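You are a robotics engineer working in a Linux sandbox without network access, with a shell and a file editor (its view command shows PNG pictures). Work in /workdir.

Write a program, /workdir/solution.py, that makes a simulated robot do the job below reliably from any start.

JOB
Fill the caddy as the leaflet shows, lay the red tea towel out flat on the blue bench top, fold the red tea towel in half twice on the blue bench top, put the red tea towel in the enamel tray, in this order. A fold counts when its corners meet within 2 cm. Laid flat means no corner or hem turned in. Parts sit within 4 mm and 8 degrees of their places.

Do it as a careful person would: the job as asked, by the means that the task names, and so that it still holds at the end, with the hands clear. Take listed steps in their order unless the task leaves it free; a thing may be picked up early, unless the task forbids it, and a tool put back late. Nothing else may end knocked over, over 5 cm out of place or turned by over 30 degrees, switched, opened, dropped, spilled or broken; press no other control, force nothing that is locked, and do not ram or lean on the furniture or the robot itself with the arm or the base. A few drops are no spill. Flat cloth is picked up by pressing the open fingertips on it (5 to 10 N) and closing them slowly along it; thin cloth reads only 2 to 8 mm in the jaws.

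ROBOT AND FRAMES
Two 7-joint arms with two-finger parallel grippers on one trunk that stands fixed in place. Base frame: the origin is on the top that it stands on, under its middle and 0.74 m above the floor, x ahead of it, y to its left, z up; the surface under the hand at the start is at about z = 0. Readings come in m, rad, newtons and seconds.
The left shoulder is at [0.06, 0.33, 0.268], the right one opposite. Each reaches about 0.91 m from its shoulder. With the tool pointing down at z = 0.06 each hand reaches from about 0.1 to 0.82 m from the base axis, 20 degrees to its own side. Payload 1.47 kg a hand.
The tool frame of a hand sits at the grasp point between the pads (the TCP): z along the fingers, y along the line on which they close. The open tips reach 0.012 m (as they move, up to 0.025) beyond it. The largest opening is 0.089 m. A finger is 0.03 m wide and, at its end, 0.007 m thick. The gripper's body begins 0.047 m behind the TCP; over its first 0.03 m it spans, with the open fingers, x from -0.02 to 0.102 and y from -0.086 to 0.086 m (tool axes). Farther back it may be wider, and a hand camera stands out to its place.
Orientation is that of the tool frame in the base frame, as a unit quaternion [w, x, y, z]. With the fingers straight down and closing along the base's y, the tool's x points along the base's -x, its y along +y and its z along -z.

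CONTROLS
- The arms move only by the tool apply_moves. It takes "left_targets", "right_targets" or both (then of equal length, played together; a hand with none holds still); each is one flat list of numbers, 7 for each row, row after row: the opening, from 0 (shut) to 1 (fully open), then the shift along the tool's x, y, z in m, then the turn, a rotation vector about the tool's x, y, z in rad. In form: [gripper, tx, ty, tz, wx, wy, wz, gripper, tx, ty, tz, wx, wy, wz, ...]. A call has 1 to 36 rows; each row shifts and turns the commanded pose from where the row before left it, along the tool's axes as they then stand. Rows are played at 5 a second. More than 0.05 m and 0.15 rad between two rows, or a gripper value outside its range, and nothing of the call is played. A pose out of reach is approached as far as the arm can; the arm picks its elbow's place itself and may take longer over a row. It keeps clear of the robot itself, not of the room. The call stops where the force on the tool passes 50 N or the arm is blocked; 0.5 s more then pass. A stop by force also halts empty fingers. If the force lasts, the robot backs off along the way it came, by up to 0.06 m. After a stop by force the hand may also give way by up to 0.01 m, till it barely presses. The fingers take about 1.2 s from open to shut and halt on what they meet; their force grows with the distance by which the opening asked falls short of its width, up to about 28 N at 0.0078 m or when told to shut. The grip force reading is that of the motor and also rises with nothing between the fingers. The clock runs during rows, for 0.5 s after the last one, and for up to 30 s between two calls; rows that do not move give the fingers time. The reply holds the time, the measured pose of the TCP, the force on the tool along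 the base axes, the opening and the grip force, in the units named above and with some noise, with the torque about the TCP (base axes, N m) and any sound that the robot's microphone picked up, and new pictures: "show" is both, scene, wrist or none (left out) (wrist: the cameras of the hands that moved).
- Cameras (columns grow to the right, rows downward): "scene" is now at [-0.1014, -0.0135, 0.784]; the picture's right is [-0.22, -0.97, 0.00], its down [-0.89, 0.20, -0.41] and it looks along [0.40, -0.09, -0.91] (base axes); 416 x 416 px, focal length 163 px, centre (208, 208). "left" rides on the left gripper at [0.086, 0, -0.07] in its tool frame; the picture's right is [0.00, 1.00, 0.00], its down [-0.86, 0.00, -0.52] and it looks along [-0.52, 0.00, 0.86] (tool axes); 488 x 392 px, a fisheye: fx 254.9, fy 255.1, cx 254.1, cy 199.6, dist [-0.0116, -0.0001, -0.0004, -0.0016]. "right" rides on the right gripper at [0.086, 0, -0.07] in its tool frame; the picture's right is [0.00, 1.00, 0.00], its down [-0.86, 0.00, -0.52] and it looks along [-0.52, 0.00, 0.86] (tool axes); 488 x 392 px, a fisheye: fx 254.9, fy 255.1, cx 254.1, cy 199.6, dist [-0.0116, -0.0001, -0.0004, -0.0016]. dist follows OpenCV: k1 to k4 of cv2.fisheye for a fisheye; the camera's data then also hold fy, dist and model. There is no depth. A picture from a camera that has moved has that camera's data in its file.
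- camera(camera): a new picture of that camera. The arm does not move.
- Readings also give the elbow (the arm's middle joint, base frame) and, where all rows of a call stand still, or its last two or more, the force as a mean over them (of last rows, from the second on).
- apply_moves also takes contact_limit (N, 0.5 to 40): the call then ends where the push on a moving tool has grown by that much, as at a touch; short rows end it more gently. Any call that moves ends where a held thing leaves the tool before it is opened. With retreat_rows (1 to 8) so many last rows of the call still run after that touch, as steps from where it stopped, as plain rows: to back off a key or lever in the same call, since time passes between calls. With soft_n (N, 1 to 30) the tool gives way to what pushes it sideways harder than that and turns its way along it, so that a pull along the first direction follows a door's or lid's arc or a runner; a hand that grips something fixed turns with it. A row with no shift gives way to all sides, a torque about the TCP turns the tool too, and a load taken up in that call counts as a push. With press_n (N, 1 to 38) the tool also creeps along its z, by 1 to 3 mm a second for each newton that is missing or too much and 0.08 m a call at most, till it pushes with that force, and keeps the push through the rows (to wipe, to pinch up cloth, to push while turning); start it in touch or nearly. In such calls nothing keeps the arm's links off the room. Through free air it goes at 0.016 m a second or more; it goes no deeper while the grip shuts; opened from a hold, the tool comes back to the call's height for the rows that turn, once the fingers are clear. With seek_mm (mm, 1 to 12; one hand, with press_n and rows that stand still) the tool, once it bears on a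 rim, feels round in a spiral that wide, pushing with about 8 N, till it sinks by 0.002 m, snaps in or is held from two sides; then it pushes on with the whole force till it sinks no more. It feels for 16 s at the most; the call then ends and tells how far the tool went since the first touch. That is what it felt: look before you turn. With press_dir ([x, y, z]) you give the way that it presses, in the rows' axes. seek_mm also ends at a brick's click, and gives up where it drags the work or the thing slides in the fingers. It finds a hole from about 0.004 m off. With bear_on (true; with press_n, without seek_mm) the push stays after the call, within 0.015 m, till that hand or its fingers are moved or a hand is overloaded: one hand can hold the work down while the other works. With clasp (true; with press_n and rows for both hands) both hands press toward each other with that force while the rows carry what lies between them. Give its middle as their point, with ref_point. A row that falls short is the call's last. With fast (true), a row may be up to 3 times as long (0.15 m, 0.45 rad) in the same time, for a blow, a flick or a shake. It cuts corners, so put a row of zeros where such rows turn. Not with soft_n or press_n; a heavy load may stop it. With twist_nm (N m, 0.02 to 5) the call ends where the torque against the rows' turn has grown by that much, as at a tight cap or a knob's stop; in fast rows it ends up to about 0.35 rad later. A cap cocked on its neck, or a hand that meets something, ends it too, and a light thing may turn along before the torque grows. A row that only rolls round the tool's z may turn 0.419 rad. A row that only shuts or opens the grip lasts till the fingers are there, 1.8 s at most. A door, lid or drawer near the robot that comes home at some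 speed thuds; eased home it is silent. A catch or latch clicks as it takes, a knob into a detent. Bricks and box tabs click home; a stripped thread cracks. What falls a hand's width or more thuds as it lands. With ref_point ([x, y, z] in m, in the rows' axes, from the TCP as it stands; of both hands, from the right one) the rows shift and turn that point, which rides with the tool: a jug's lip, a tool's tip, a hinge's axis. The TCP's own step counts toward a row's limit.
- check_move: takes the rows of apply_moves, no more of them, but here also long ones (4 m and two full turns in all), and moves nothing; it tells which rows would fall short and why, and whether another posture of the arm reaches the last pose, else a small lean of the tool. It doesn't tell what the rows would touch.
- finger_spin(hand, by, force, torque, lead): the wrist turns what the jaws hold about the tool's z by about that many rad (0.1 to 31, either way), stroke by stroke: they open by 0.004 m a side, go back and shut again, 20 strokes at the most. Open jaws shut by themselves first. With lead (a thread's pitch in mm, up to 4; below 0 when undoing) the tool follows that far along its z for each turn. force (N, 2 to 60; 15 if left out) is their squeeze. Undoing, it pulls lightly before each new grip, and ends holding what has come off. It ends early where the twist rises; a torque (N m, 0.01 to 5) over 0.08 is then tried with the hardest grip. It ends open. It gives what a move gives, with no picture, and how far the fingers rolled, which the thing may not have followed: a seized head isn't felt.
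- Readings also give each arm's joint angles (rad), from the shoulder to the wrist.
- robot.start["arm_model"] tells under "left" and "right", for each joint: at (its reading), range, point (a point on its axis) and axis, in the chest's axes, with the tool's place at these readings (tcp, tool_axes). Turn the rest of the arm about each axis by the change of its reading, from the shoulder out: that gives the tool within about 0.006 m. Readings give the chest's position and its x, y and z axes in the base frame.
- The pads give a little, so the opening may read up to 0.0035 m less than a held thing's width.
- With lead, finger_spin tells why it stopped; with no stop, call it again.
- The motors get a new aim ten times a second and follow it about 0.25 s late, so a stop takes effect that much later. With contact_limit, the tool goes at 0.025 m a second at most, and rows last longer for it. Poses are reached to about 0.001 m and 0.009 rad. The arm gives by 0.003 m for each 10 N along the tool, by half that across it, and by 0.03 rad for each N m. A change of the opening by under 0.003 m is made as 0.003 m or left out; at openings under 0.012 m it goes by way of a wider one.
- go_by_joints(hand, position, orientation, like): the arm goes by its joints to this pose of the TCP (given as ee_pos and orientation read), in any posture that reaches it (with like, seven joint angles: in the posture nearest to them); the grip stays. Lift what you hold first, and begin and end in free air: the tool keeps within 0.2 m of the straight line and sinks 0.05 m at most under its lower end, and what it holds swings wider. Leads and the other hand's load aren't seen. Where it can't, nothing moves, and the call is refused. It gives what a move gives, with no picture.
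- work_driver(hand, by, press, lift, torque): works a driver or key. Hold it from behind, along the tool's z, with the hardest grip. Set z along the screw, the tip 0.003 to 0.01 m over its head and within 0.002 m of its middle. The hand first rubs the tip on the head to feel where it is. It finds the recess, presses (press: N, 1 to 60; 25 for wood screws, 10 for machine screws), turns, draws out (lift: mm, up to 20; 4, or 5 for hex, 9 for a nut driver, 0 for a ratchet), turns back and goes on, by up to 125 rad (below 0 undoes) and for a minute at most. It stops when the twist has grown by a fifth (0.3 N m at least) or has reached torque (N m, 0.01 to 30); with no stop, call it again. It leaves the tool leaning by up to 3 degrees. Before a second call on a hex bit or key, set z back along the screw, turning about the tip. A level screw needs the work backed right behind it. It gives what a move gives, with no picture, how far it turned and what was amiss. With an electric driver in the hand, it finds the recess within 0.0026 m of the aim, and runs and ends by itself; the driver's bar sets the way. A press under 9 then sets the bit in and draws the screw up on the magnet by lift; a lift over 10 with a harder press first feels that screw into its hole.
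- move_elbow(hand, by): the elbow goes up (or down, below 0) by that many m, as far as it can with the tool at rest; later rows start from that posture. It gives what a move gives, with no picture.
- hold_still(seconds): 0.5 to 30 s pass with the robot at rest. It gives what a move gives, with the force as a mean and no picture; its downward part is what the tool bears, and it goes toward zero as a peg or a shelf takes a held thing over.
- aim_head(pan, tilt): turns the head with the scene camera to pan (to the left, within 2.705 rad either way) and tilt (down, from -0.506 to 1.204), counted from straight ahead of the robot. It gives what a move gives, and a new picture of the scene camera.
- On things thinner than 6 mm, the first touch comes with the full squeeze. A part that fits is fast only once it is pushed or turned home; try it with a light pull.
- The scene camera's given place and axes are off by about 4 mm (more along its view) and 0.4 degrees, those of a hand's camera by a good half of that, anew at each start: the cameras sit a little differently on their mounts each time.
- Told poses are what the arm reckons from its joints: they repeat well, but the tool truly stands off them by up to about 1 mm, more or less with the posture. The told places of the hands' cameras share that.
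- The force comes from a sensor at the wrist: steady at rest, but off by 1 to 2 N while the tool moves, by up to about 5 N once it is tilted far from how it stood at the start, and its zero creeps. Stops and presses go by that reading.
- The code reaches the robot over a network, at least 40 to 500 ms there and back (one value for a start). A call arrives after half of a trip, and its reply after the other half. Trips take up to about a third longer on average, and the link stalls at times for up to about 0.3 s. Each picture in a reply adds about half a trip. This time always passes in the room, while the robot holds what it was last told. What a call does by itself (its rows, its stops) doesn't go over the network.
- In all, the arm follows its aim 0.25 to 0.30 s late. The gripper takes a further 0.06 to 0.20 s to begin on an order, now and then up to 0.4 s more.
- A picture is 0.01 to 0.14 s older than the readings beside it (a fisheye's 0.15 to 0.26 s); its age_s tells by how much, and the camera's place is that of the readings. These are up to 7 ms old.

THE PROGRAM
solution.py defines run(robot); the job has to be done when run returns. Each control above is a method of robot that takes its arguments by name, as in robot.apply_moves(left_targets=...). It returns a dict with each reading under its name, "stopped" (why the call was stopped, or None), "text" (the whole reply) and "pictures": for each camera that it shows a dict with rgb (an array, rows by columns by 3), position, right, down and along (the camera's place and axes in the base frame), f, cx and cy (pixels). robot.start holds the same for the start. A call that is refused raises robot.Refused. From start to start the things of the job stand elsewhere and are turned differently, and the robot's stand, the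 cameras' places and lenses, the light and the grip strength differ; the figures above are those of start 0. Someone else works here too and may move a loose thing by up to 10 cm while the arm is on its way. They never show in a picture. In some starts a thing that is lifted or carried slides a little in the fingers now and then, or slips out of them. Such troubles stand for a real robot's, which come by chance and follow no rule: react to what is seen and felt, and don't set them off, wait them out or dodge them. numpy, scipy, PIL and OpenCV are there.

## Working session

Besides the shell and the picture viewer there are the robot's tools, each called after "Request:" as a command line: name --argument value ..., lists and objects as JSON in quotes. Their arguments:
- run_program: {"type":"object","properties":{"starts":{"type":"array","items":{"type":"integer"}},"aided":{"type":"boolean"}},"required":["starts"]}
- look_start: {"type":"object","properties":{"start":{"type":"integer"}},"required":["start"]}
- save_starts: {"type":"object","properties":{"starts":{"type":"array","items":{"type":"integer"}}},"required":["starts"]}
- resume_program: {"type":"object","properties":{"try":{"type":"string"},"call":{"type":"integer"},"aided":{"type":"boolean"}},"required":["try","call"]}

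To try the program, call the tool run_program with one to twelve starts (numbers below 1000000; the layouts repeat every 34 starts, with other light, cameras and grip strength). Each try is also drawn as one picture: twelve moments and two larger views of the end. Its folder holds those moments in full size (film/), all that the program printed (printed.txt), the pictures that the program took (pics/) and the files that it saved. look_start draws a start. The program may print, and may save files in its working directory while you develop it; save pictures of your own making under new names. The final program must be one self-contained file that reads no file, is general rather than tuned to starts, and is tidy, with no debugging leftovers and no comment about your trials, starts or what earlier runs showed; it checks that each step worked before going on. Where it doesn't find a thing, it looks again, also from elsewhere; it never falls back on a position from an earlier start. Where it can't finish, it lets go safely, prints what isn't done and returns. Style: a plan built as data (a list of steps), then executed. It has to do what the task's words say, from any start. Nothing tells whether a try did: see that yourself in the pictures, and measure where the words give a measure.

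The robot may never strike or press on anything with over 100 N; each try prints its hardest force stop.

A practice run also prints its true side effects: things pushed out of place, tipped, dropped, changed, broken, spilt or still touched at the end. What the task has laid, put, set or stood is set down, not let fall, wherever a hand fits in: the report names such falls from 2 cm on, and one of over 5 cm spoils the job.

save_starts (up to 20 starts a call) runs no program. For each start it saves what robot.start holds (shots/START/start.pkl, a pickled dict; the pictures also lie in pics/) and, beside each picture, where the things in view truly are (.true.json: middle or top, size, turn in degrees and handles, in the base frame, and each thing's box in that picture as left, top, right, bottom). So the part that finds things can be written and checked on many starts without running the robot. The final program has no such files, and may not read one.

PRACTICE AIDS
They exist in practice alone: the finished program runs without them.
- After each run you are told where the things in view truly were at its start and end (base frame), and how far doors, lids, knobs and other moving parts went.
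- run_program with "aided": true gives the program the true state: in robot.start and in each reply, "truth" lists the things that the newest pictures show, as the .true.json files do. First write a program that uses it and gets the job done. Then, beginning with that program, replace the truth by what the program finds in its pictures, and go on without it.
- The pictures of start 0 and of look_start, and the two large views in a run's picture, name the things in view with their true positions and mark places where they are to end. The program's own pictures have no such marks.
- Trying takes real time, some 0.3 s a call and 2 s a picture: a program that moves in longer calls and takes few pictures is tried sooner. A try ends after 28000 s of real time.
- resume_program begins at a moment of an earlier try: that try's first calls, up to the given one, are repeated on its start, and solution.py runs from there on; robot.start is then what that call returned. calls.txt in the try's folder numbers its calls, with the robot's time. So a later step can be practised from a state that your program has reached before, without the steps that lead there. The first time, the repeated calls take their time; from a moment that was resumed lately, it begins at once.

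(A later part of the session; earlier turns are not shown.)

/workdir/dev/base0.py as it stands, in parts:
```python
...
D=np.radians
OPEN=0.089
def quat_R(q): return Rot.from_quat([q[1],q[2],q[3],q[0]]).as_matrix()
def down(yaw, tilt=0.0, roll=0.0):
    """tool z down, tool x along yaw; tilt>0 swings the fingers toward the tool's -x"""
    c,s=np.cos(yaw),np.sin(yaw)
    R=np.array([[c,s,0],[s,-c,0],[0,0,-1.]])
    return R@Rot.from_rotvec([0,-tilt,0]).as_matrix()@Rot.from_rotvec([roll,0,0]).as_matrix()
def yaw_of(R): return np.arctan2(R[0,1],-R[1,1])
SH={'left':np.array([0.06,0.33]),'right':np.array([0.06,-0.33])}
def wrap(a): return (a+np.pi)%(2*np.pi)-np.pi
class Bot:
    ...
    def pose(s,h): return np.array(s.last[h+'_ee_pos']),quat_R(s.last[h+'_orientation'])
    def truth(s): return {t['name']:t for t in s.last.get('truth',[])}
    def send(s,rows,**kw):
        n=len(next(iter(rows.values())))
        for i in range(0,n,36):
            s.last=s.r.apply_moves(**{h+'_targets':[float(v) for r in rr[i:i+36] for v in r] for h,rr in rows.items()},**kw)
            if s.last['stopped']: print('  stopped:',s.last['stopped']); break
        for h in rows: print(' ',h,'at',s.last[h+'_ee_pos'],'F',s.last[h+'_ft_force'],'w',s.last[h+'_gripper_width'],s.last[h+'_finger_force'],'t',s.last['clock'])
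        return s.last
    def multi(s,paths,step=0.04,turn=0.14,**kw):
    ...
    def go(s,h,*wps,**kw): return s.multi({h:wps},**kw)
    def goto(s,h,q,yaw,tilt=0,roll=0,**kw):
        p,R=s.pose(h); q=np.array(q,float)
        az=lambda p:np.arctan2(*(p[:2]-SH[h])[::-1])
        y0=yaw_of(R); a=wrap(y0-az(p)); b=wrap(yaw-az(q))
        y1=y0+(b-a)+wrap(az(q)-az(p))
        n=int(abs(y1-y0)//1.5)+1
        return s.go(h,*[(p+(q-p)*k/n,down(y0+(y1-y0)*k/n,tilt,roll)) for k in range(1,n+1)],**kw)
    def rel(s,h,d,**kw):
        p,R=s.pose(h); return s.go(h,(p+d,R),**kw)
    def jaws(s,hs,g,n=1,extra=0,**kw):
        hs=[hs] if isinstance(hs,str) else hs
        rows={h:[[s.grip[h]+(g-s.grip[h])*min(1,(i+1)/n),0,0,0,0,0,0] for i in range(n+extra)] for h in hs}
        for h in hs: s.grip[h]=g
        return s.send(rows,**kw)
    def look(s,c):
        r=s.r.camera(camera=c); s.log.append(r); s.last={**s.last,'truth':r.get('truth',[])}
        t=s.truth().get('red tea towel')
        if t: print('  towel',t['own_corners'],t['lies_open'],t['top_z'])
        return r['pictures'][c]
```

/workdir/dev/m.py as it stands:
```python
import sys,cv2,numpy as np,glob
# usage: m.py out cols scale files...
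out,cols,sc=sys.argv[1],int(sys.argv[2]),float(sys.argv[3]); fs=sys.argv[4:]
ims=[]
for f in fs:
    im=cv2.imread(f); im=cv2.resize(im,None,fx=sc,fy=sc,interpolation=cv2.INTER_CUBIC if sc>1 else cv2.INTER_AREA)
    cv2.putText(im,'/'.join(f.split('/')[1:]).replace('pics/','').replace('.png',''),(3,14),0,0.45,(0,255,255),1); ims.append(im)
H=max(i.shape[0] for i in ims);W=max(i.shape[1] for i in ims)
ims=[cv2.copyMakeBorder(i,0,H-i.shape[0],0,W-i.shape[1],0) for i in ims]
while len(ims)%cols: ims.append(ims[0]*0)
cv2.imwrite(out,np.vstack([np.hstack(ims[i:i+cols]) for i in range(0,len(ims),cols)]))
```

View /workdir/dev/v.png

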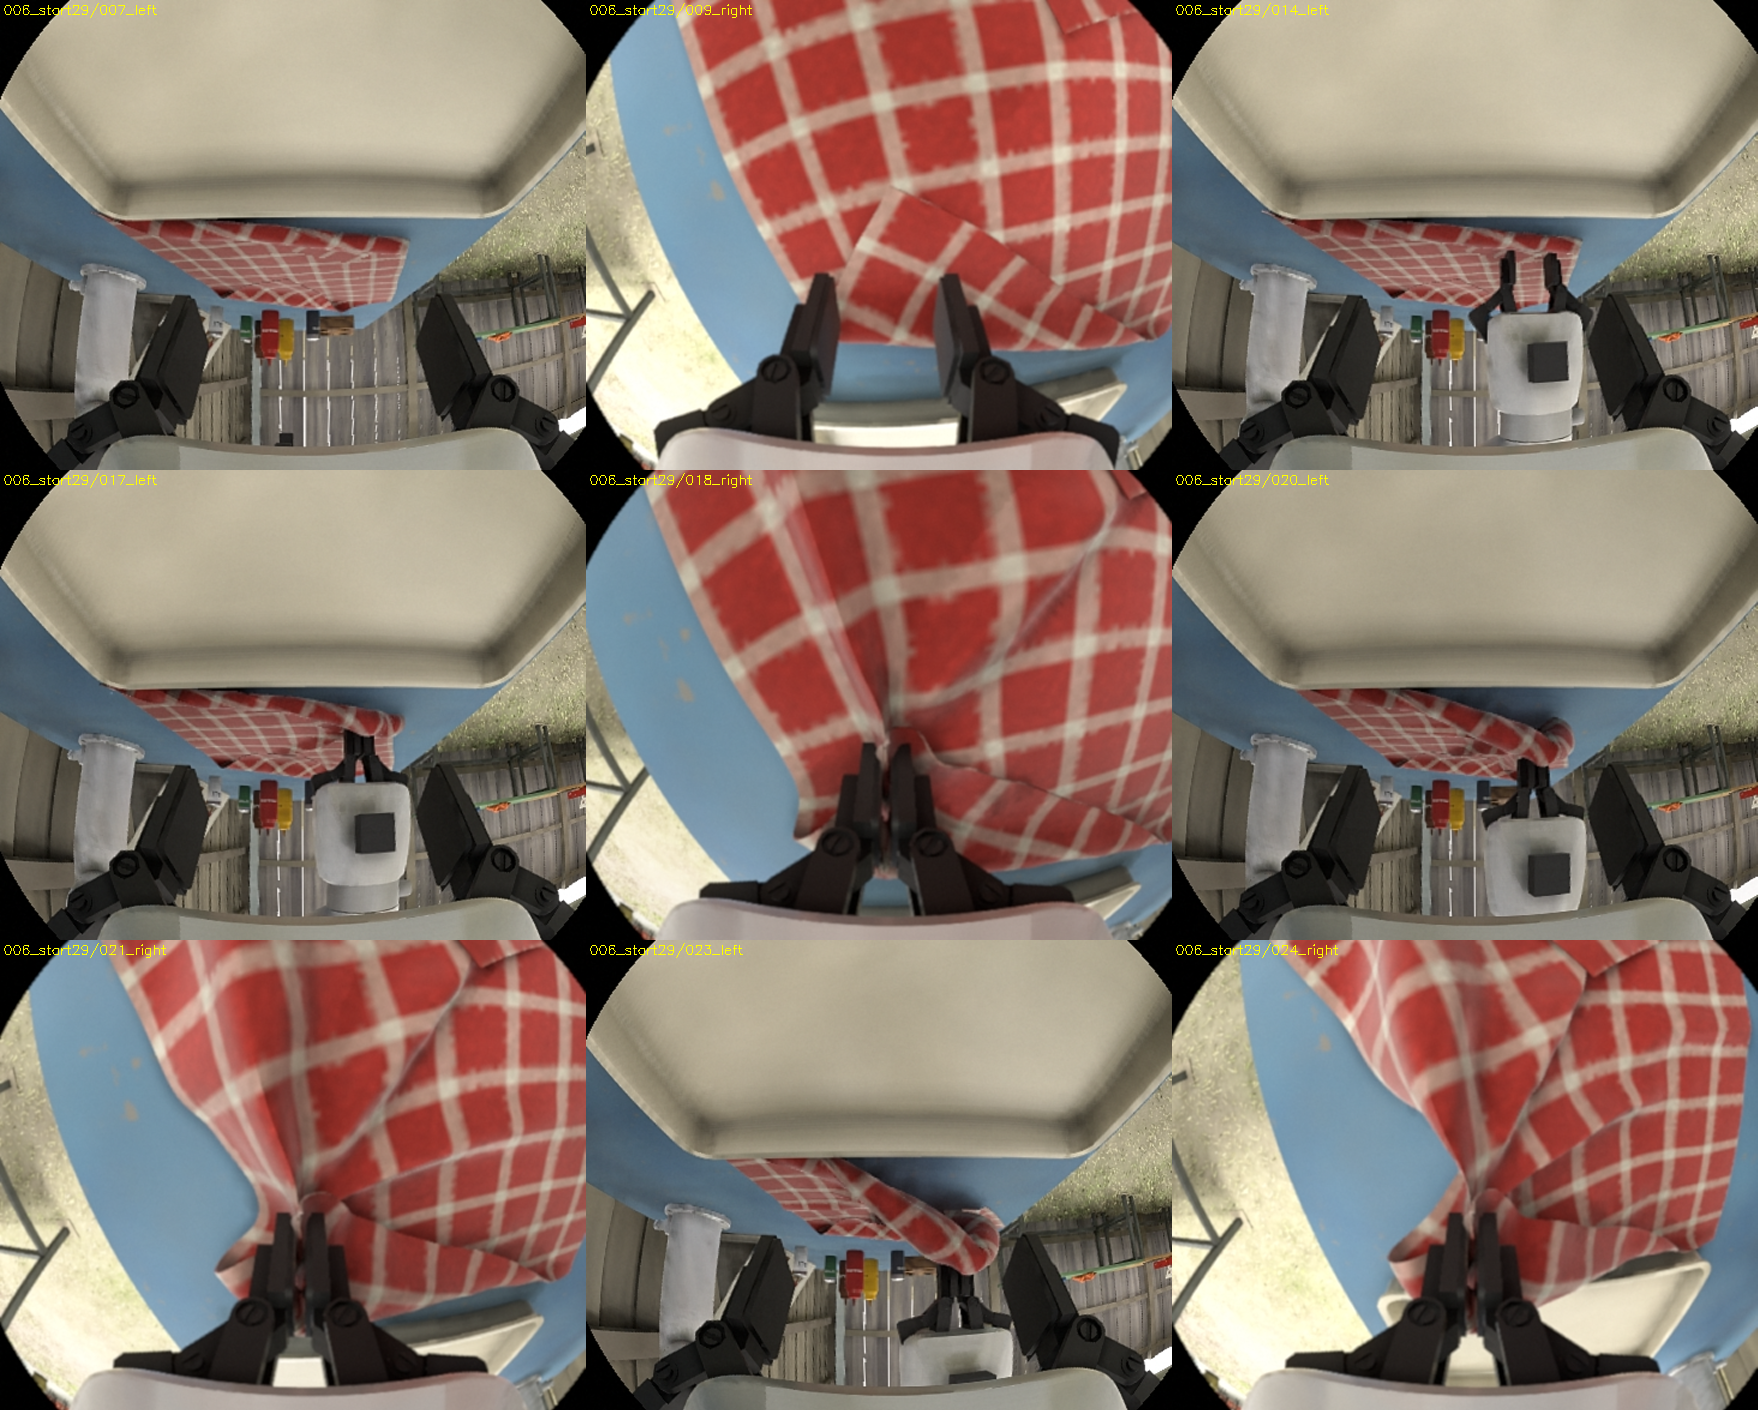

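```bash
cd /workdir; cat > dev/space.py <<'E'
import pickle,numpy as np,cv2
from scipy import ndimage as ni
A=pickle.load(open('dev/truth.pkl','rb'))
res=0.004
xs=np.arange(-0.1,0.7,res);ys=np.arange(-1.0,0.4,res);X,Y=np.meshgrid(xs,ys,indexing='ij')
def box(c,sz,yaw):
    a=np.radians(yaw);u=(X-c[0])*np.cos(a)+(Y-c[1])*np.sin(a);v=-(X-c[0])*np.sin(a)+(Y-c[1])*np.cos(a)
    return (abs(u)<sz[0]/2)&(abs(v)<sz[1]/2)
for s,T in A.items():
    b=T['blue bench top'];free=box(b['top'],b['size'],b['yaw'])
    for n in['sauce caddy','leaflet','enamel tray']: free&=~box(T[n]['centre'],T[n]['size'],T[n]['yaw'])
    for y in(.33,-.33): free&=np.hypot(X-.06,Y-y)>0.065
    free&=np.hypot(X,Y)>0.06
    d=ni.distance_transform_edt(free)*res
    out=[]
    for ang in [0,20,45,60,70,80,90,100,110,120,135,160]:
        a=np.radians(ang);k=np.arange(-70,71)*res;U,V=np.meshgrid(k,k,indexing='ij')
        K=((abs(U*np.cos(a)+V*np.sin(a))<0.225)&(abs(-U*np.sin(a)+V*np.cos(a))<0.155)).astype(np.uint8)
        e=cv2.erode(d.astype(np.float32),K,borderValue=0)
        i=np.unravel_index(e.argmax(),e.shape);out.append(f'{ang}:{e.max()*1000:.0f}({xs[i[0]]:.2f})')
    print(s,' '.join(out))
E
python3 dev/space.py
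cat dev/base0.py > solution.py; cat >> solution.py <<'E'
def run(robot):
    b=Bot(robot); t0=time.time()
    T=b.truth(); c=np.array(T['red tea towel']['own_corners'])
    key=round(T['red tea towel']['centre'][0],3)
    P={0.381:(0.3,1.5,0.02),0.371:(0.2,1.0,0.015),0.389:(0.3,None,0.02),0.318:(0.5,None,0.03)}[key]
    p,R=b.pose('right')
    b.go('right',([p[0],p[1],0.38],R))
    d=np.array([np.cos(D(70)),np.sin(D(70)),0])
    g=c[0]+P[2]*d
    b.grip['right']=P[0]
    b.goto('right',[0.35,-0.55,0.3],D(-20))
    b.goto('right',[g[0],g[1],0.05],D(-20))
    b.look('right')
    b.rel('right',[0,0,-0.017])
    r=b.rel('right',[0,0,-0.02],step=0.002,contact_limit=0.8)
    if P[1]: r=b.jaws('right',0,n=10,extra=2,press_n=P[1])
    else: r=b.jaws('right',0,n=10,extra=2)
    b.look('right')
    b.rel('right',[0,0.03,0.06],step=0.01)
    b.look('right')
    print(time.time()-t0)
E
```

```text
0 0:8(0.36) 20:0(-0.10) 45:0(-0.10) 60:0(-0.10) 70:0(-0.10) 80:9(0.36) 90:32(0.36) 100:32(0.34) 110:28(0.33) 120:12(0.34) 135:0(-0.10) 160:0(-0.10)
1 0:8(0.36) 20:0(-0.10) 45:0(-0.10) 60:4(0.34) 70:8(0.35) 80:12(0.32) 90:12(0.29) 100:12(0.28) 110:12(0.29) 120:12(0.31) 135:4(0.32) 160:0(-0.10)
2 0:8(0.36) 20:0(-0.10) 45:0(-0.10) 60:0(-0.10) 70:0(-0.10) 80:0(-0.10) 90:12(0.34) 100:12(0.33) 110:8(0.32) 120:4(0.32) 135:0(-0.10) 160:0(-0.10)
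3 0:8(0.36) 20:0(-0.10) 45:11(0.32) 60:22(0.32) 70:24(0.34) 80:24(0.31) 90:20(0.30) 100:20(0.30) 110:18(0.32) 120:12(0.34) 135:0(-0.10) 160:0(-0.10)
4 0:8(0.36) 20:0(-0.10) 45:0(-0.10) 60:0(-0.10) 70:12(0.35) 80:12(0.32) 90:32(0.31) 100:28(0.31) 110:24(0.33) 120:12(0.34) 135:0(-0.10) 160:0(-0.10)
5 0:8(0.36) 20:0(-0.10) 45:0(-0.10) 60:8(0.34) 70:13(0.36) 80:16(0.39) 90:48(0.39) 100:43(0.36) 110:36(0.34) 120:22(0.32) 135:4(0.32) 160:0(-0.10)
6 0:16(0.35) 20:4(0.32) 45:0(-0.10) 60:0(-0.10) 70:8(0.34) 80:11(0.31) 90:28(0.40) 100:20(0.36) 110:18(0.34) 120:20(0.32) 135:17(0.31) 160:18(0.27)
7 0:0(-0.10) 20:0(-0.10) 45:0(-0.10) 60:4(0.29) 70:4(0.28) 80:0(-0.10) 90:18(0.30) 100:14(0.30) 110:8(0.30) 120:0(-0.10) 135:0(-0.10) 160:0(-0.10)
8 0:8(0.36) 20:0(-0.10) 45:0(-0.10) 60:6(0.34) 70:16(0.34) 80:20(0.32) 90:16(0.29) 100:16(0.29) 110:16(0.30) 120:16(0.32) 135:4(0.32) 160:0(-0.10)
9 0:8(0.36) 20:0(-0.10) 45:0(-0.10) 60:0(-0.10) 70:0(-0.10) 80:28(0.38) 90:52(0.36) 100:46(0.36) 110:32(0.34) 120:12(0.34) 135:0(-0.10) 160:0(-0.10)
10 0:8(0.36) 20:0(-0.10) 45:0(-0.10) 60:20(0.32) 70:22(0.34) 80:24(0.31) 90:24(0.30) 100:20(0.34) 110:20(0.32) 120:12(0.34) 135:0(-0.10) 160:0(-0.10)
11 0:8(0.36) 20:0(-0.10) 45:0(-0.10) 60:12(0.34) 70:16(0.35) 80:16(0.31) 90:40(0.36) 100:36(0.33) 110:34(0.32) 120:22(0.32) 135:4(0.32) 160:0(-0.10)
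12 0:8(0.36) 20:0(-0.10) 45:0(-0.10) 60:0(-0.10) 70:0(-0.10) 80:6(0.34) 90:20(0.32) 100:20(0.30) 110:16(0.32) 120:12(0.34) 135:0(-0.10) 160:0(-0.10)
13 0:8(0.36) 20:0(-0.10) 45:0(-0.10) 60:4(0.34) 70:13(0.33) 80:16(0.30) 90:16(0.29) 100:14(0.30) 110:12(0.31) 120:8(0.33) 135:0(-0.10) 160:0(-0.10)
14 0:8(0.36) 20:0(-0.10) 45:0(-0.10) 60:0(-0.10) 70:0(-0.10) 80:24(0.38) 90:56(0.38) 100:46(0.36) 110:32(0.34) 120:12(0.34) 135:0(-0.10) 160:0(-0.10)
15 0:8(0.36) 20:0(-0.10) 45:0(-0.10) 60:0(-0.10) 70:0(-0.10) 80:8(0.34) 90:32(0.33) 100:28(0.31) 110:24(0.33) 120:12(0.34) 135:0(-0.10) 160:0(-0.10)
16 0:16(0.35) 20:4(0.32) 45:0(-0.10) 60:0(-0.10) 70:16(0.36) 80:14(0.35) 90:36(0.34) 100:36(0.31) 110:36(0.31) 120:32(0.31) 135:17(0.31) 160:18(0.27)
17 0:8(0.36) 20:0(-0.10) 45:0(-0.10) 60:0(-0.10) 70:0(-0.10) 80:24(0.36) 90:48(0.36) 100:40(0.34) 110:32(0.34) 120:12(0.34) 135:0(-0.10) 160:0(-0.10)
18 0:8(0.36) 20:4(0.32) 45:11(0.32) 60:23(0.32) 70:24(0.34) 80:48(0.35) 90:72(0.35) 100:56(0.35) 110:32(0.34) 120:12(0.34) 135:0(-0.10) 160:0(-0.10)
19 0:8(0.36) 20:0(-0.10) 45:0(-0.10) 60:14(0.33) 70:16(0.35) 80:16(0.38) 90:44(0.39) 100:40(0.36) 110:32(0.34) 120:12(0.34) 135:0(-0.10) 160:0(-0.10)
20 0:8(0.36) 20:0(-0.10) 45:0(-0.10) 60:0(-0.10) 70:0(-0.10) 80:20(0.36) 90:44(0.35) 100:40(0.34) 110:32(0.34) 120:12(0.34) 135:0(-0.10) 160:0(-0.10)
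21 0:13(0.35) 20:4(0.32) 45:11(0.32) 60:22(0.32) 70:24(0.34) 80:56(0.34) 90:80(0.36) 100:56(0.35) 110:32(0.34) 120:12(0.34) 135:0(-0.10) 160:0(-0.10)
22 0:8(0.36) 20:0(-0.10) 45:4(0.32) 60:11(0.34) 70:12(0.33) 80:20(0.31) 90:36(0.31) 100:34(0.32) 110:28(0.33) 120:12(0.34) 135:0(-0.10) 160:0(-0.10)
23 0:0(-0.10) 20:0(-0.10) 45:0(-0.10) 60:0(-0.10) 70:0(-0.10) 80:0(-0.10) 90:20(0.30) 100:16(0.29) 110:11(0.29) 120:4(0.29) 135:0(-0.10) 160:0(-0.10)
24 0:8(0.36) 20:0(-0.10) 45:0(-0.10) 60:0(-0.10) 70:0(-0.10) 80:24(0.38) 90:44(0.36) 100:44(0.34) 110:32(0.34) 120:12(0.34) 135:0(-0.10) 160:0(-0.10)
25 0:8(0.36) 20:0(-0.10) 45:9(0.32) 60:20(0.31) 70:16(0.30) 80:6(0.28) 90:12(0.29) 100:11(0.29) 110:6(0.30) 120:0(-0.10) 135:0(-0.10) 160:0(-0.10)
26 0:8(0.36) 20:0(-0.10) 45:0(-0.10) 60:12(0.33) 70:12(0.35) 80:24(0.38) 90:56(0.38) 100:52(0.35) 110:32(0.34) 120:12(0.34) 135:0(-0.10) 160:0(-0.10)
27 0:8(0.36) 20:0(-0.10) 45:0(-0.10) 60:0(-0.10) 70:4(0.36) 80:4(0.33) 90:16(0.31) 100:14(0.30) 110:12(0.31) 120:8(0.33) 135:0(-0.10) 160:0(-0.10)
28 0:8(0.36) 20:0(-0.10) 45:0(-0.10) 60:0(-0.10) 70:0(-0.10) 80:0(-0.10) 90:16(0.36) 100:12(0.33) 110:12(0.32) 120:8(0.33) 135:0(-0.10) 160:0(-0.10)
29 0:8(0.36) 20:0(-0.10) 45:0(-0.10) 60:0(-0.10) 70:8(0.36) 80:36(0.36) 90:72(0.36) 100:56(0.35) 110:32(0.34) 120:12(0.34) 135:0(-0.10) 160:0(-0.10)
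30 0:8(0.36) 20:0(-0.10) 45:0(-0.10) 60:0(-0.10) 70:0(-0.10) 80:0(-0.10) 90:16(0.35) 100:13(0.33) 110:12(0.32) 120:11(0.33) 135:0(-0.10) 160:0(-0.10)
31 0:16(0.35) 20:4(0.32) 45:0(-0.10) 60:8(0.34) 70:18(0.34) 80:16(0.31) 90:28(0.30) 100:28(0.30) 110:27(0.30) 120:28(0.30) 135:17(0.31) 160:18(0.27)
32 0:8(0.36) 20:0(-0.10) 45:0(-0.10) 60:0(-0.10) 70:11(0.34) 80:12(0.32) 90:16(0.29) 100:16(0.30) 110:13(0.31) 120:9(0.33) 135:0(-0.10) 160:0(-0.10)
33 0:0(-0.10) 20:0(-0.10) 45:0(-0.10) 60:0(-0.10) 70:0(-0.10) 80:0(-0.10) 90:12(0.29) 100:12(0.28) 110:8(0.28) 120:4(0.29) 135:0(-0.10) 160:0(-0.10)
```

Request:
run_program --starts '[29,14,26,2]' --aided true

```text
start 29: the program ran to its end; ended at 29 s after 10 calls; force stops 0; side effects: none; picture: runs/007_start29/film.png
truly, at the start (base frame, m): sauce caddy middle [0.47, -0.767, 0.017], turned 97.0 degrees; tomato sauce bottle middle [0.312, -0.599, 0.065], turned 175.0 degrees; mustard bottle middle [0.34, -0.731, 0.065], turned 67.0 degrees; relish bottle middle [0.268, -0.766, 0.065], turned -162.0 degrees; salt pot middle [0.19, -0.567, 0.035], turned 131.0 degrees; pepper pot middle [0.412, -0.597, 0.035], turned -53.0 degrees; herb pot middle [0.237, -0.688, 0.035], turned -180.0 degrees; red tea towel middle [0.381, -0.293, 0.003], its own corners [[0.452, -0.25, 0.002], [0.188, -0.098, 0.004], [0.37, -0.319, 0.002], [0.569, -0.489, 0.004]], 72% lying open; blue bench top top [0.24, -0.3, 0.0], turned 90.0 degrees; towel tray top [0.395, 0.045, 0.004], turned 90.0 degrees; enamel tray middle [0.395, 0.045, 0.015], turned 90.0 degrees; leaflet middle [0.049, -0.667, 0.133], turned 92.0 degrees
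truly, at the end (base frame, m): sauce caddy middle [0.47, -0.767, 0.017], turned 97.0 degrees; tomato sauce bottle middle [0.312, -0.599, 0.065], turned 175.0 degrees; salt pot middle [0.19, -0.567, 0.035], turned 131.0 degrees; pepper pot middle [0.412, -0.597, 0.035], turned -53.0 degrees; red tea towel middle [0.381, -0.294, 0.003], its own corners [[0.451, -0.251, 0.002], [0.189, -0.098, 0.004], [0.37, -0.319, 0.002], [0.569, -0.489, 0.004]], 72% lying open; blue bench top top [0.24, -0.3, 0.0], turned 90.0 degrees; towel tray top [0.395, 0.045, 0.004], turned 90.0 degrees; enamel tray middle [0.395, 0.045, 0.015], turned 90.0 degrees
  right at [0.0679, -0.7296, 0.3795] F [0.2, 0.0, 0.0] w 0.0888 0.1 t 0.8
  right at [0.35, -0.55, 0.2996] F [0.0, 0.0, 0.2] w 0.0266 0.0 t 5.4
  right at [0.4574, -0.2317, 0.0496] F [0.0, -0.1, 0.1] w 0.0266 0.1 t 8.9
  towel [[0.452, -0.25, 0.002], [0.188, -0.098, 0.004], [0.37, -0.319, 0.002], [0.569, -0.489, 0.004]] 0.72 0.025
  right at [0.4572, -0.2316, 0.0329] F [-0.1, 0.1, 0.1] w 0.0266 0.1 t 10.0
  stopped: stopped in row 5 (right hand): the force on the tool changed by as much as was asked; the commanded pose now lies on the row's line, as far along as the tool got
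  right at [0.4574, -0.2309, 0.0278] F [0.0, 0.0, 0.9] w 0.0266 0.1 t 11.5
  right at [0.4572, -0.2317, 0.0269] F [0.2, -0.1, 0.9] w 0.0 22.6 t 27.3
  towel [[0.451, -0.25, 0.002], [0.189, -0.098, 0.004], [0.37, -0.319, 0.002], [0.569, -0.489, 0.004]] 0.72 0.025
  right at [0.4571, -0.2019, 0.0862] F [0.0, -0.1, -0.1] w 0.0 22.5 t 29.3
  towel [[0.451, -0.251, 0.002], [0.189, -0.098, 0.004], [0.37, -0.319, 0.002], [0.569, -0.489, 0.004]] 0.72 0.025
50.42513942718506

start 14: the program ran to its end; ended at 29 s after 10 calls; force stops 0; side effects: none; picture: runs/007_start14/film.png
truly, at the start (base frame, m): sauce caddy middle [0.488, -0.777, 0.017], turned 93.0 degrees; tomato sauce bottle middle [0.279, -0.578, 0.065], turned -60.0 degrees; mustard bottle middle [0.377, -0.597, 0.065], turned -60.0 degrees; relish bottle middle [0.531, -0.562, 0.065], turned 30.0 degrees; salt pot middle [0.315, -0.742, 0.035], turned 73.0 degrees; pepper pot middle [0.486, -0.629, 0.035], turned 134.0 degrees; herb pot middle [0.235, -0.682, 0.035], turned -152.0 degrees; red tea towel middle [0.371, -0.292, 0.003], its own corners [[0.444, -0.251, 0.002], [0.187, -0.088, 0.005], [0.358, -0.317, 0.002], [0.55, -0.496, 0.004]], 72% lying open; blue bench top top [0.24, -0.3, 0.0], turned 90.0 degrees; towel tray top [0.395, 0.045, 0.004], turned 90.0 degrees; leaflet middle [0.057, -0.686, 0.133], turned 83.0 degrees; enamel tray middle [0.395, 0.045, 0.015], turned 90.0 degrees
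truly, at the end (base frame, m): sauce caddy middle [0.488, -0.777, 0.017], turned 93.0 degrees; tomato sauce bottle middle [0.279, -0.578, 0.065], turned -60.0 degrees; mustard bottle middle [0.377, -0.597, 0.065], turned -60.0 degrees; relish bottle middle [0.531, -0.562, 0.065], turned 30.0 degrees; pepper pot middle [0.486, -0.629, 0.035], turned 134.0 degrees; red tea towel middle [0.371, -0.292, 0.003], its own corners [[0.444, -0.251, 0.002], [0.187, -0.088, 0.005], [0.358, -0.317, 0.002], [0.55, -0.496, 0.004]], 72% lying open; blue bench top top [0.24, -0.3, 0.0], turned 90.0 degrees; towel tray top [0.395, 0.045, 0.004], turned 90.0 degrees; enamel tray middle [0.395, 0.045, 0.015], turned 90.0 degrees
  right at [0.0679, -0.7297, 0.3804] F [0.2, 0.3, -0.2] w 0.0888 0.0 t 1.2
  right at [0.3505, -0.5501, 0.3006] F [-0.2, 0.0, 0.1] w 0.0175 0.0 t 6.0
  right at [0.4497, -0.2359, 0.0513] F [0.0, 0.1, -0.2] w 0.0175 0.0 t 8.9
  towel [[0.444, -0.251, 0.002], [0.187, -0.088, 0.005], [0.358, -0.317, 0.002], [0.55, -0.496, 0.004]] 0.72 0.025
  right at [0.4497, -0.237, 0.0345] F [0.0, 0.1, 0.0] w 0.0175 0.0 t 9.8
  stopped: stopped in row 5 (right hand): the force on the tool changed by as much as was asked; the commanded pose now lies on the row's line, as far along as the tool got
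  right at [0.4497, -0.2369, 0.0274] F [-0.1, -0.1, 0.6] w 0.0175 0.1 t 11.4
  right at [0.4499, -0.237, 0.0267] F [0.1, 0.1, 0.7] w 0.0017 0.1 t 26.4
  towel [[0.444, -0.251, 0.002], [0.187, -0.088, 0.005], [0.358, -0.317, 0.002], [0.55, -0.496, 0.004]] 0.72 0.025
  right at [0.4501, -0.2062, 0.0864] F [0.1, 0.3, -0.4] w 0.0 22.4 t 28.5
  towel [[0.444, -0.251, 0.002], [0.187, -0.088, 0.005], [0.358, -0.317, 0.002], [0.55, -0.496, 0.004]] 0.72 0.025
47.799763917922974

start 26: the program ran to its end; ended at 53 s after 10 calls; force stops 0; side effects: none; picture: runs/007_start26/film.png
truly, at the start (base frame, m): sauce caddy middle [0.511, -0.732, 0.017], turned 105.0 degrees; tomato sauce bottle middle [0.26, -0.848, 0.065], turned 163.0 degrees; mustard bottle middle [0.287, -0.609, 0.065], turned -92.0 degrees; relish bottle middle [0.287, -0.698, 0.065], turned -125.0 degrees; salt pot middle [0.285, -0.788, 0.035], turned -90.0 degrees; pepper pot middle [0.359, -0.525, 0.035], turned -151.0 degrees; herb pot middle [0.218, -0.783, 0.035], turned 45.0 degrees; red tea towel middle [0.389, -0.293, 0.003], its own corners [[0.459, -0.25, 0.002], [0.196, -0.099, 0.004], [0.379, -0.319, 0.002], [0.577, -0.49, 0.003]], 72% lying open; blue bench top top [0.24, -0.3, 0.0], turned 90.0 degrees; towel tray top [0.395, 0.045, 0.004], turned 90.0 degrees; enamel tray middle [0.395, 0.045, 0.015], turned 90.0 degrees; leaflet middle [0.039, -0.713, 0.133], turned 80.0 degrees
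truly, at the end (base frame, m): sauce caddy middle [0.511, -0.732, 0.017], turned 105.0 degrees; tomato sauce bottle middle [0.26, -0.848, 0.065], turned 163.0 degrees; pepper pot middle [0.359, -0.525, 0.035], turned -151.0 degrees; herb pot middle [0.218, -0.783, 0.035], turned 45.0 degrees; red tea towel middle [0.389, -0.293, 0.003], its own corners [[0.46, -0.249, 0.002], [0.196, -0.099, 0.004], [0.379, -0.319, 0.002], [0.577, -0.49, 0.003]], 72% lying open; blue bench top top [0.24, -0.3, 0.0], turned 90.0 degrees; towel tray top [0.395, 0.045, 0.004], turned 90.0 degrees; enamel tray middle [0.395, 0.045, 0.015], turned 90.0 degrees
  right at [0.0681, -0.7301, 0.3798] F [-0.1, 0.4, 0.0] w 0.0889 0.1 t 1.4
  right at [0.3502, -0.5501, 0.3002] F [0.1, 0.4, 0.0] w 0.0269 0.1 t 6.0
  right at [0.4657, -0.2302, 0.0516] F [0.2, 0.5, 0.0] w 0.0269 0.1 t 9.7
  towel [[0.459, -0.25, 0.002], [0.196, -0.099, 0.004], [0.379, -0.319, 0.002], [0.577, -0.49, 0.003]] 0.72 0.024
  right at [0.4654, -0.23, 0.035] F [0.4, 0.4, 0.4] w 0.0269 0.1 t 10.8
  stopped: stopped in row 5 (right hand): the force on the tool changed by as much as was asked; the commanded pose now lies on the row's line, as far along as the tool got
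  right at [0.4659, -0.2306, 0.0281] F [-0.1, 0.2, 0.7] w 0.0269 0.1 t 12.4
  right at [0.4661, -0.2296, 0.0272] F [-0.2, 0.4, 0.4] w 0.0 7.9 t 50.1
  towel [[0.46, -0.248, 0.002], [0.196, -0.099, 0.004], [0.379, -0.319, 0.002], [0.577, -0.49, 0.003]] 0.72 0.025
  right at [0.4653, -0.1998, 0.0879] F [0.0, 0.6, 0.2] w 0.0 7.9 t 52.4
  towel [[0.46, -0.249, 0.002], [0.196, -0.099, 0.004], [0.379, -0.319, 0.002], [0.577, -0.49, 0.003]] 0.72 0.025
86.47571277618408

start 2: the program ran to its end; ended at 21 s after 10 calls; force stops 0; side effects: none; picture: runs/007_start2/film.png
truly, at the start (base frame, m): sauce caddy middle [0.481, -0.634, 0.017], turned 99.0 degrees; tomato sauce bottle middle [0.223, -0.537, 0.065], turned 164.0 degrees; mustard bottle middle [0.32, -0.835, 0.065], turned 127.0 degrees; relish bottle middle [0.25, -0.711, 0.065], turned 68.0 degrees; salt pot middle [0.521, -0.788, 0.035], turned -81.0 degrees; pepper pot middle [0.414, -0.846, 0.035], turned 29.0 degrees; herb pot middle [0.307, -0.634, 0.035], turned -90.0 degrees; red tea towel middle [0.318, -0.291, 0.003], its own corners [[0.39, -0.25, 0.002], [0.133, -0.088, 0.004], [0.307, -0.316, 0.002], [0.498, -0.494, 0.004]], 72% lying open; blue bench top top [0.24, -0.3, 0.0], turned 90.0 degrees; towel tray top [0.395, 0.045, 0.004], turned 90.0 degrees; leaflet middle [0.069, -0.622, 0.133], turned 87.0 degrees; enamel tray middle [0.395, 0.045, 0.015], turned 90.0 degrees
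truly, at the end (base frame, m): sauce caddy middle [0.481, -0.634, 0.017], turned 99.0 degrees; tomato sauce bottle middle [0.223, -0.537, 0.065], turned 164.0 degrees; relish bottle middle [0.25, -0.711, 0.065], turned 68.0 degrees; salt pot middle [0.521, -0.788, 0.035], turned -81.0 degrees; pepper pot middle [0.414, -0.846, 0.035], turned 29.0 degrees; herb pot middle [0.307, -0.634, 0.035], turned -90.0 degrees; red tea towel middle [0.318, -0.291, 0.003], its own corners [[0.39, -0.25, 0.002], [0.133, -0.088, 0.004], [0.307, -0.316, 0.002], [0.498, -0.494, 0.004]], 72% lying open; blue bench top top [0.24, -0.3, 0.0], turned 90.0 degrees; towel tray top [0.395, 0.045, 0.004], turned 90.0 degrees; enamel tray middle [0.395, 0.045, 0.015], turned 90.0 degrees
  right at [0.0685, -0.7298, 0.379] F [-0.1, 0.1, -0.3] w 0.0888 0.0 t 1.5
  right at [0.3504, -0.5503, 0.3009] F [-0.2, -0.1, -0.1] w 0.044 0.0 t 6.1
  right at [0.399, -0.2226, 0.0505] F [-0.1, 0.1, 0.1] w 0.044 0.0 t 9.8
  towel [[0.39, -0.25, 0.002], [0.133, -0.088, 0.004], [0.307, -0.316, 0.002], [0.498, -0.494, 0.004]] 0.72 0.025
  right at [0.399, -0.222, 0.0338] F [0.1, 0.1, -0.2] w 0.044 0.1 t 11.7
  stopped: stopped in row 3 (right hand): the force on the tool changed by as much as was asked; the commanded pose now lies on the row's line, as far along as the tool got
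  right at [0.398, -0.2213, 0.033] F [0.0, 0.0, 0.0] w 0.044 0.0 t 12.9
  right at [0.3988, -0.2217, 0.0326] F [0.0, 0.1, 0.1] w 0.0 20.9 t 18.2
  towel [[0.39, -0.25, 0.002], [0.133, -0.088, 0.004], [0.307, -0.316, 0.002], [0.498, -0.494, 0.004]] 0.72 0.025
  right at [0.3985, -0.1914, 0.093] F [-0.1, 0.3, -0.1] w 0.0 21.0 t 20.5
  towel [[0.39, -0.25, 0.002], [0.133, -0.088, 0.004], [0.307, -0.316, 0.002], [0.498, -0.494, 0.004]] 0.72 0.025
25.34979271888733
```

```bash
cd /workdir; RS=$(ls -d runs/* | tail -4); python3 dev/m.py dev/v.png 6 0.65 $(for R in $RS; do ls $R/pics/*.png | grep -v 000_; done)
```

```text
(no output)
```

View /workdir/dev/v.png

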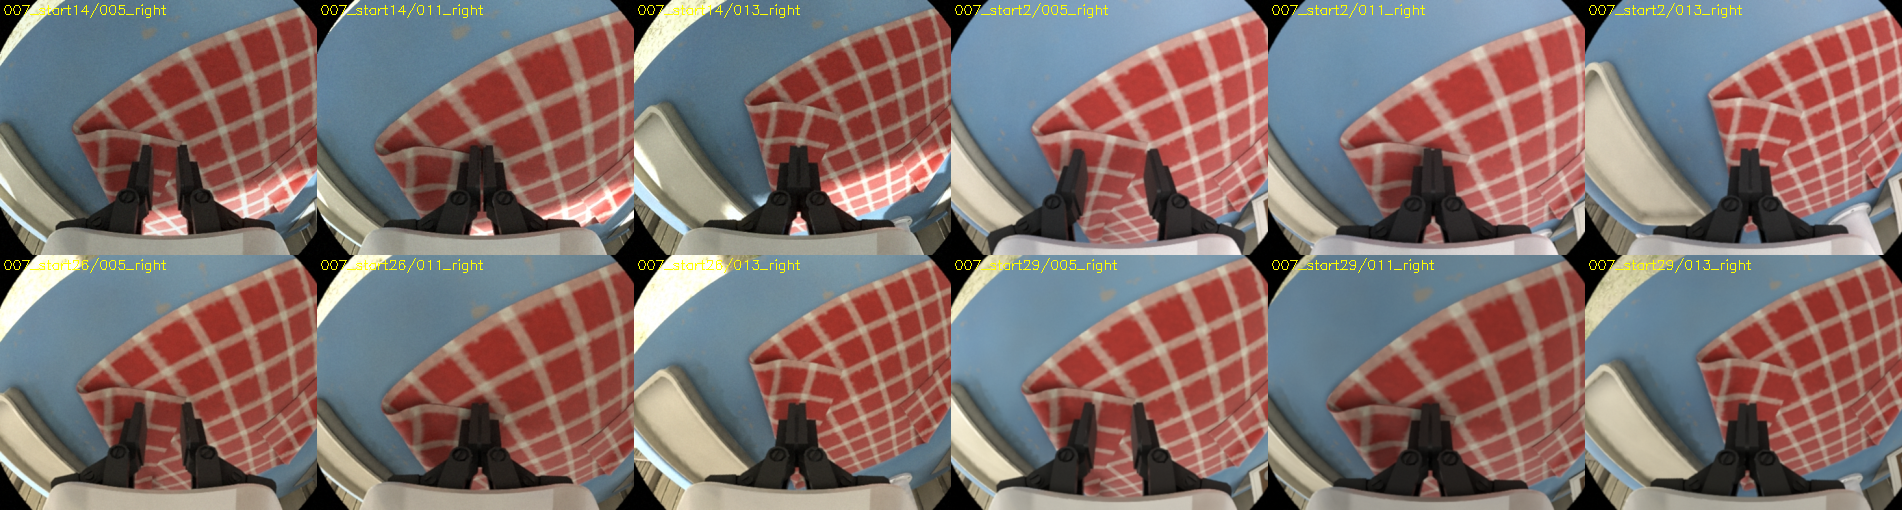

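```bash
cd /workdir; python3 - <<'E'
s=open('dev/base0.py').read()
s=s.replace("OPEN=0.089","OPEN=0.089\nLOG=open('log.txt','w',buffering=1)\ndef log(*a): print(*a,file=LOG)\nnp.set_printoptions(precision=3,suppress=True)")
s=s.replace("print('  stopped","log('  stopped").replace("print(' ',h,","log(' ',h,").replace("if t: print('  towel'","if t: log('  towel'")
s+='''
    def az(s,h,p): return np.arctan2(*(np.array(p)[:2]-SH[h])[::-1])
    def goto2(s,tg,**kw):
        pl={};n=1
        for h,(q,yaw,*rest) in tg.items():
            p,R=s.pose(h); q=np.array(q,float)
            y0=yaw_of(R); a=wrap(y0-s.az(h,p)); b=wrap(yaw-s.az(h,q))
            y1=y0+(b-a)+wrap(s.az(h,q)-s.az(h,p)); n=max(n,int(abs(y1-y0)//1.5)+1); pl[h]=(p,q,y0,y1,rest)
        return s.multi({h:[(p+(q-p)*k/n,down(y0+(y1-y0)*k/n,*rest)) for k in range(1,n+1)] for h,(p,q,y0,y1,rest) in pl.items()},**kw)
    def pinch(s,tg,w=0.03,f=6,z=0.034):
        for h in tg: s.grip[h]=w/OPEN
        s.goto2({h:([*p[:2],0.08],y) for h,(p,y) in tg.items()})
        s.goto2({h:([*p[:2],z],y) for h,(p,y) in tg.items()},step=0.02)
        ws=[w]*6+list(np.arange(w-0.005,0.0125,-0.005))+[0,0]
        for h in tg: s.grip[h]=0
        return s.send({h:[[x/OPEN,0,0,0,0,0,0] for x in ws] for h in tg},press_n=f)
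    def carry(s,hs,offs,**kw):
        P={h:s.pose(h) for h in hs}
        return s.multi({h:[(P[h][0]+np.array(o),P[h][1]) for o in offs] for h in hs},**kw)
    def corners(s):
        return np.array(s.truth()['red tea towel']['own_corners'])
def unit(v): v=np.array(v,float); return v/np.linalg.norm(v)
def ang(v): return np.arctan2(v[1],v[0])
def rot2(v,a): return np.array([v[0]*np.cos(a)-v[1]*np.sin(a),v[0]*np.sin(a)+v[1]*np.cos(a)])
LR=['left','right']
'''
open('dev/base0.py','w').write(s)
E
cat dev/base0.py > solution.py; cat >> solution.py <<'E'
def run(robot):
    b=Bot(robot); t0=time.time()
    c=b.corners()[:,:2]
    u=rot2(unit(c[1]-c[3]),-np.arctan2(0.31,0.45)); v=rot2(u,np.pi/2)   # u: along long edge to the left, v: toward robot
    p,R=b.pose('right')
    b.go('right',([p[0],p[1],0.38],R))
    b.goto2({'right':([0.4,-0.5,0.25],D(20)),'left':([0.45,-0.05,0.25],D(-90))})
    gl=c[3]+0.27*u+0.025*v; gr=c[3]+0.02*u+0.025*v
    b.pinch({'left':(gl,ang(u)),'right':(gr,ang(u))})
    b.look('scene');b.look('right')
    b.carry(LR,[[-0.02,0,0.05],[-0.12,0,0.2],[-0.2,0,0.38]],step=0.03)
    b.look('scene');b.look('right')
    d=np.linalg.norm(gl-gr)
    def at(x,z): return {'right':([x,-0.5,z],down(D(90))),'left':([x,-0.5+d,z],down(D(90)))}
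    W=[at(0.22,0.36),at(0.24,0.31),at(0.52,0.05),at(0.55,0.03)]
    b.multi({h:[w[h] for w in W] for h in LR},step=0.03)
    b.look('scene')
    b.jaws(LR,0.4,extra=2)
    b.carry(LR,[[0,0,0.2]])
    b.look('scene');b.look('right');b.look('left')
    print(time.time()-t0)
E
cat > dev/show.sh <<'E'
#!/bin/bash
# show.sh N cols scale : montage of program pictures of the last N runs, and logs
cd /workdir; RS=$(ls -dt runs/* | head -${1:-1} | sort)
for R in $RS; do echo == $R; grep -E "${4:-.}" $R/log.txt; done
python3 dev/m.py dev/v.png ${2:-4} ${3:-1} $(for R in $RS; do ls $R/pics/*.png | grep -v /000_; done); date
E
chmod +x dev/show.sh
```

```text
(no output)
```

Request:
run_program --starts '[29]' --aided true

```text
start 29: the program ran to its end; ended at 31 s after 17 calls; force stops 0; side effects: none; picture: runs/008_start29/film.png
truly, at the start (base frame, m): sauce caddy middle [0.47, -0.767, 0.017], turned 97.0 degrees; tomato sauce bottle middle [0.312, -0.599, 0.065], turned 175.0 degrees; mustard bottle middle [0.34, -0.731, 0.065], turned 67.0 degrees; relish bottle middle [0.268, -0.766, 0.065], turned -162.0 degrees; salt pot middle [0.19, -0.567, 0.035], turned 131.0 degrees; pepper pot middle [0.412, -0.597, 0.035], turned -53.0 degrees; herb pot middle [0.237, -0.688, 0.035], turned -180.0 degrees; red tea towel middle [0.381, -0.293, 0.003], its own corners [[0.452, -0.25, 0.002], [0.188, -0.098, 0.004], [0.37, -0.319, 0.002], [0.569, -0.489, 0.004]], 72% lying open; blue bench top top [0.24, -0.3, 0.0], turned 90.0 degrees; towel tray top [0.395, 0.045, 0.004], turned 90.0 degrees; enamel tray middle [0.395, 0.045, 0.015], turned 90.0 degrees; leaflet middle [0.049, -0.667, 0.133], turned 92.0 degrees
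truly, at the end (base frame, m): sauce caddy middle [0.47, -0.767, 0.017], turned 97.0 degrees; tomato sauce bottle middle [0.312, -0.599, 0.065], turned 175.0 degrees; mustard bottle middle [0.34, -0.731, 0.065], turned 67.0 degrees; relish bottle middle [0.268, -0.766, 0.065], turned -162.0 degrees; salt pot middle [0.19, -0.567, 0.035], turned 131.0 degrees; pepper pot middle [0.412, -0.597, 0.035], turned -53.0 degrees; herb pot middle [0.237, -0.688, 0.035], turned -180.0 degrees; red tea towel middle [0.334, -0.237, 0.012], its own corners [[0.377, -0.262, 0.018], [0.218, -0.147, 0.002], [0.209, -0.217, 0.006], [0.304, -0.196, 0.001]], 36% lying open; blue bench top top [0.24, -0.3, 0.0], turned 90.0 degrees; towel tray top [0.395, 0.045, 0.004], turned 90.0 degrees; enamel tray middle [0.395, 0.045, 0.015], turned 90.0 degrees
62.881011724472046
```

```bash
cd /workdir; dev/show.sh 1 4 1
```

```text
== runs/008_start29
  right at [0.0679, -0.7296, 0.3791] F [0.0, 0.1, -0.1] w 0.0888 0.1 t 0.8
  right at [0.4003, -0.5002, 0.2501] F [-0.1, -0.1, 0.1] w 0.0888 0.0 t 6.8
  left at [0.4501, -0.0503, 0.2499] F [0.1, 0.1, 0.3] w 0.0888 0.0 t 6.8
  left at [0.499, -0.2265, 0.0802] F [0.3, -0.6, -0.1] w 0.0296 0.0 t 12.2
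  right at [0.5416, -0.4737, 0.0803] F [-0.1, -0.3, 0.2] w 0.03 0.1 t 12.2
  left at [0.4982, -0.2274, 0.0336] F [0.2, 0.2, 0.0] w 0.0296 0.0 t 13.7
  right at [0.541, -0.4735, 0.034] F [-0.1, 0.0, 0.1] w 0.03 0.0 t 13.7
  left at [0.5, -0.2288, 0.0258] F [0.8, -0.2, 6.4] w 0.0019 28.2 t 17.9
  right at [0.5423, -0.4737, 0.0261] F [0.0, 0.0, 5.0] w 0.0 22.4 t 17.9
  towel [[0.458, -0.253, 0.004], [0.197, -0.099, 0.005], [0.377, -0.324, 0.002], [0.573, -0.479, 0.001]] 0.69 0.041
  towel [[0.458, -0.253, 0.004], [0.197, -0.099, 0.005], [0.377, -0.324, 0.002], [0.573, -0.479, 0.001]] 0.69 0.041
  left at [0.3017, -0.2279, 0.3939] F [-0.3, -0.3, -0.1] w 0.0019 28.3 t 21.9
  right at [0.3408, -0.472, 0.4038] F [-0.1, -0.2, 0.0] w 0.0 23.0 t 21.9
  towel [[0.226, -0.287, 0.308], [0.293, -0.157, 0.059], [0.254, -0.196, 0.08], [0.356, -0.166, 0.113]] 0.12 0.383
  towel [[0.204, -0.266, 0.3], [0.304, -0.154, 0.06], [0.26, -0.198, 0.073], [0.34, -0.161, 0.112]] 0.11 0.383
  left at [0.4917, -0.2494, 0.0756] F [-0.2, 0.3, 0.0] w 0.0019 28.7 t 27.2
  right at [0.4988, -0.5004, 0.0702] F [0.1, 0.1, 0.2] w 0.0 22.8 t 27.2
  towel [[0.374, -0.245, 0.011], [0.217, -0.147, 0.002], [0.21, -0.216, 0.007], [0.304, -0.196, 0.001]] 0.34 0.065
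  left at [0.4932, -0.2483, 0.0754] F [-0.1, 0.0, -0.3] w 0.0359 0.0 t 29.9
  right at [0.4988, -0.5003, 0.0701] F [0.0, 0.1, 0.1] w 0.0359 0.1 t 29.9
  left at [0.492, -0.2476, 0.0952] F [0.1, 0.0, 0.3] w 0.0359 0.0 t 30.8
  right at [0.4994, -0.4998, 0.1098] F [-0.1, 0.1, -0.1] w 0.0359 0.1 t 30.8
  towel [[0.377, -0.262, 0.018], [0.218, -0.147, 0.002], [0.209, -0.217, 0.006], [0.304, -0.196, 0.001]] 0.36 0.043
  towel [[0.377, -0.262, 0.018], [0.218, -0.147, 0.002], [0.209, -0.217, 0.006], [0.304, -0.196, 0.001]] 0.36 0.043
  towel [[0.377, -0.262, 0.018], [0.218, -0.147, 0.002], [0.209, -0.217, 0.006], [0.304, -0.196, 0.001]] 0.36 0.043
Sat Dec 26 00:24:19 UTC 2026
```

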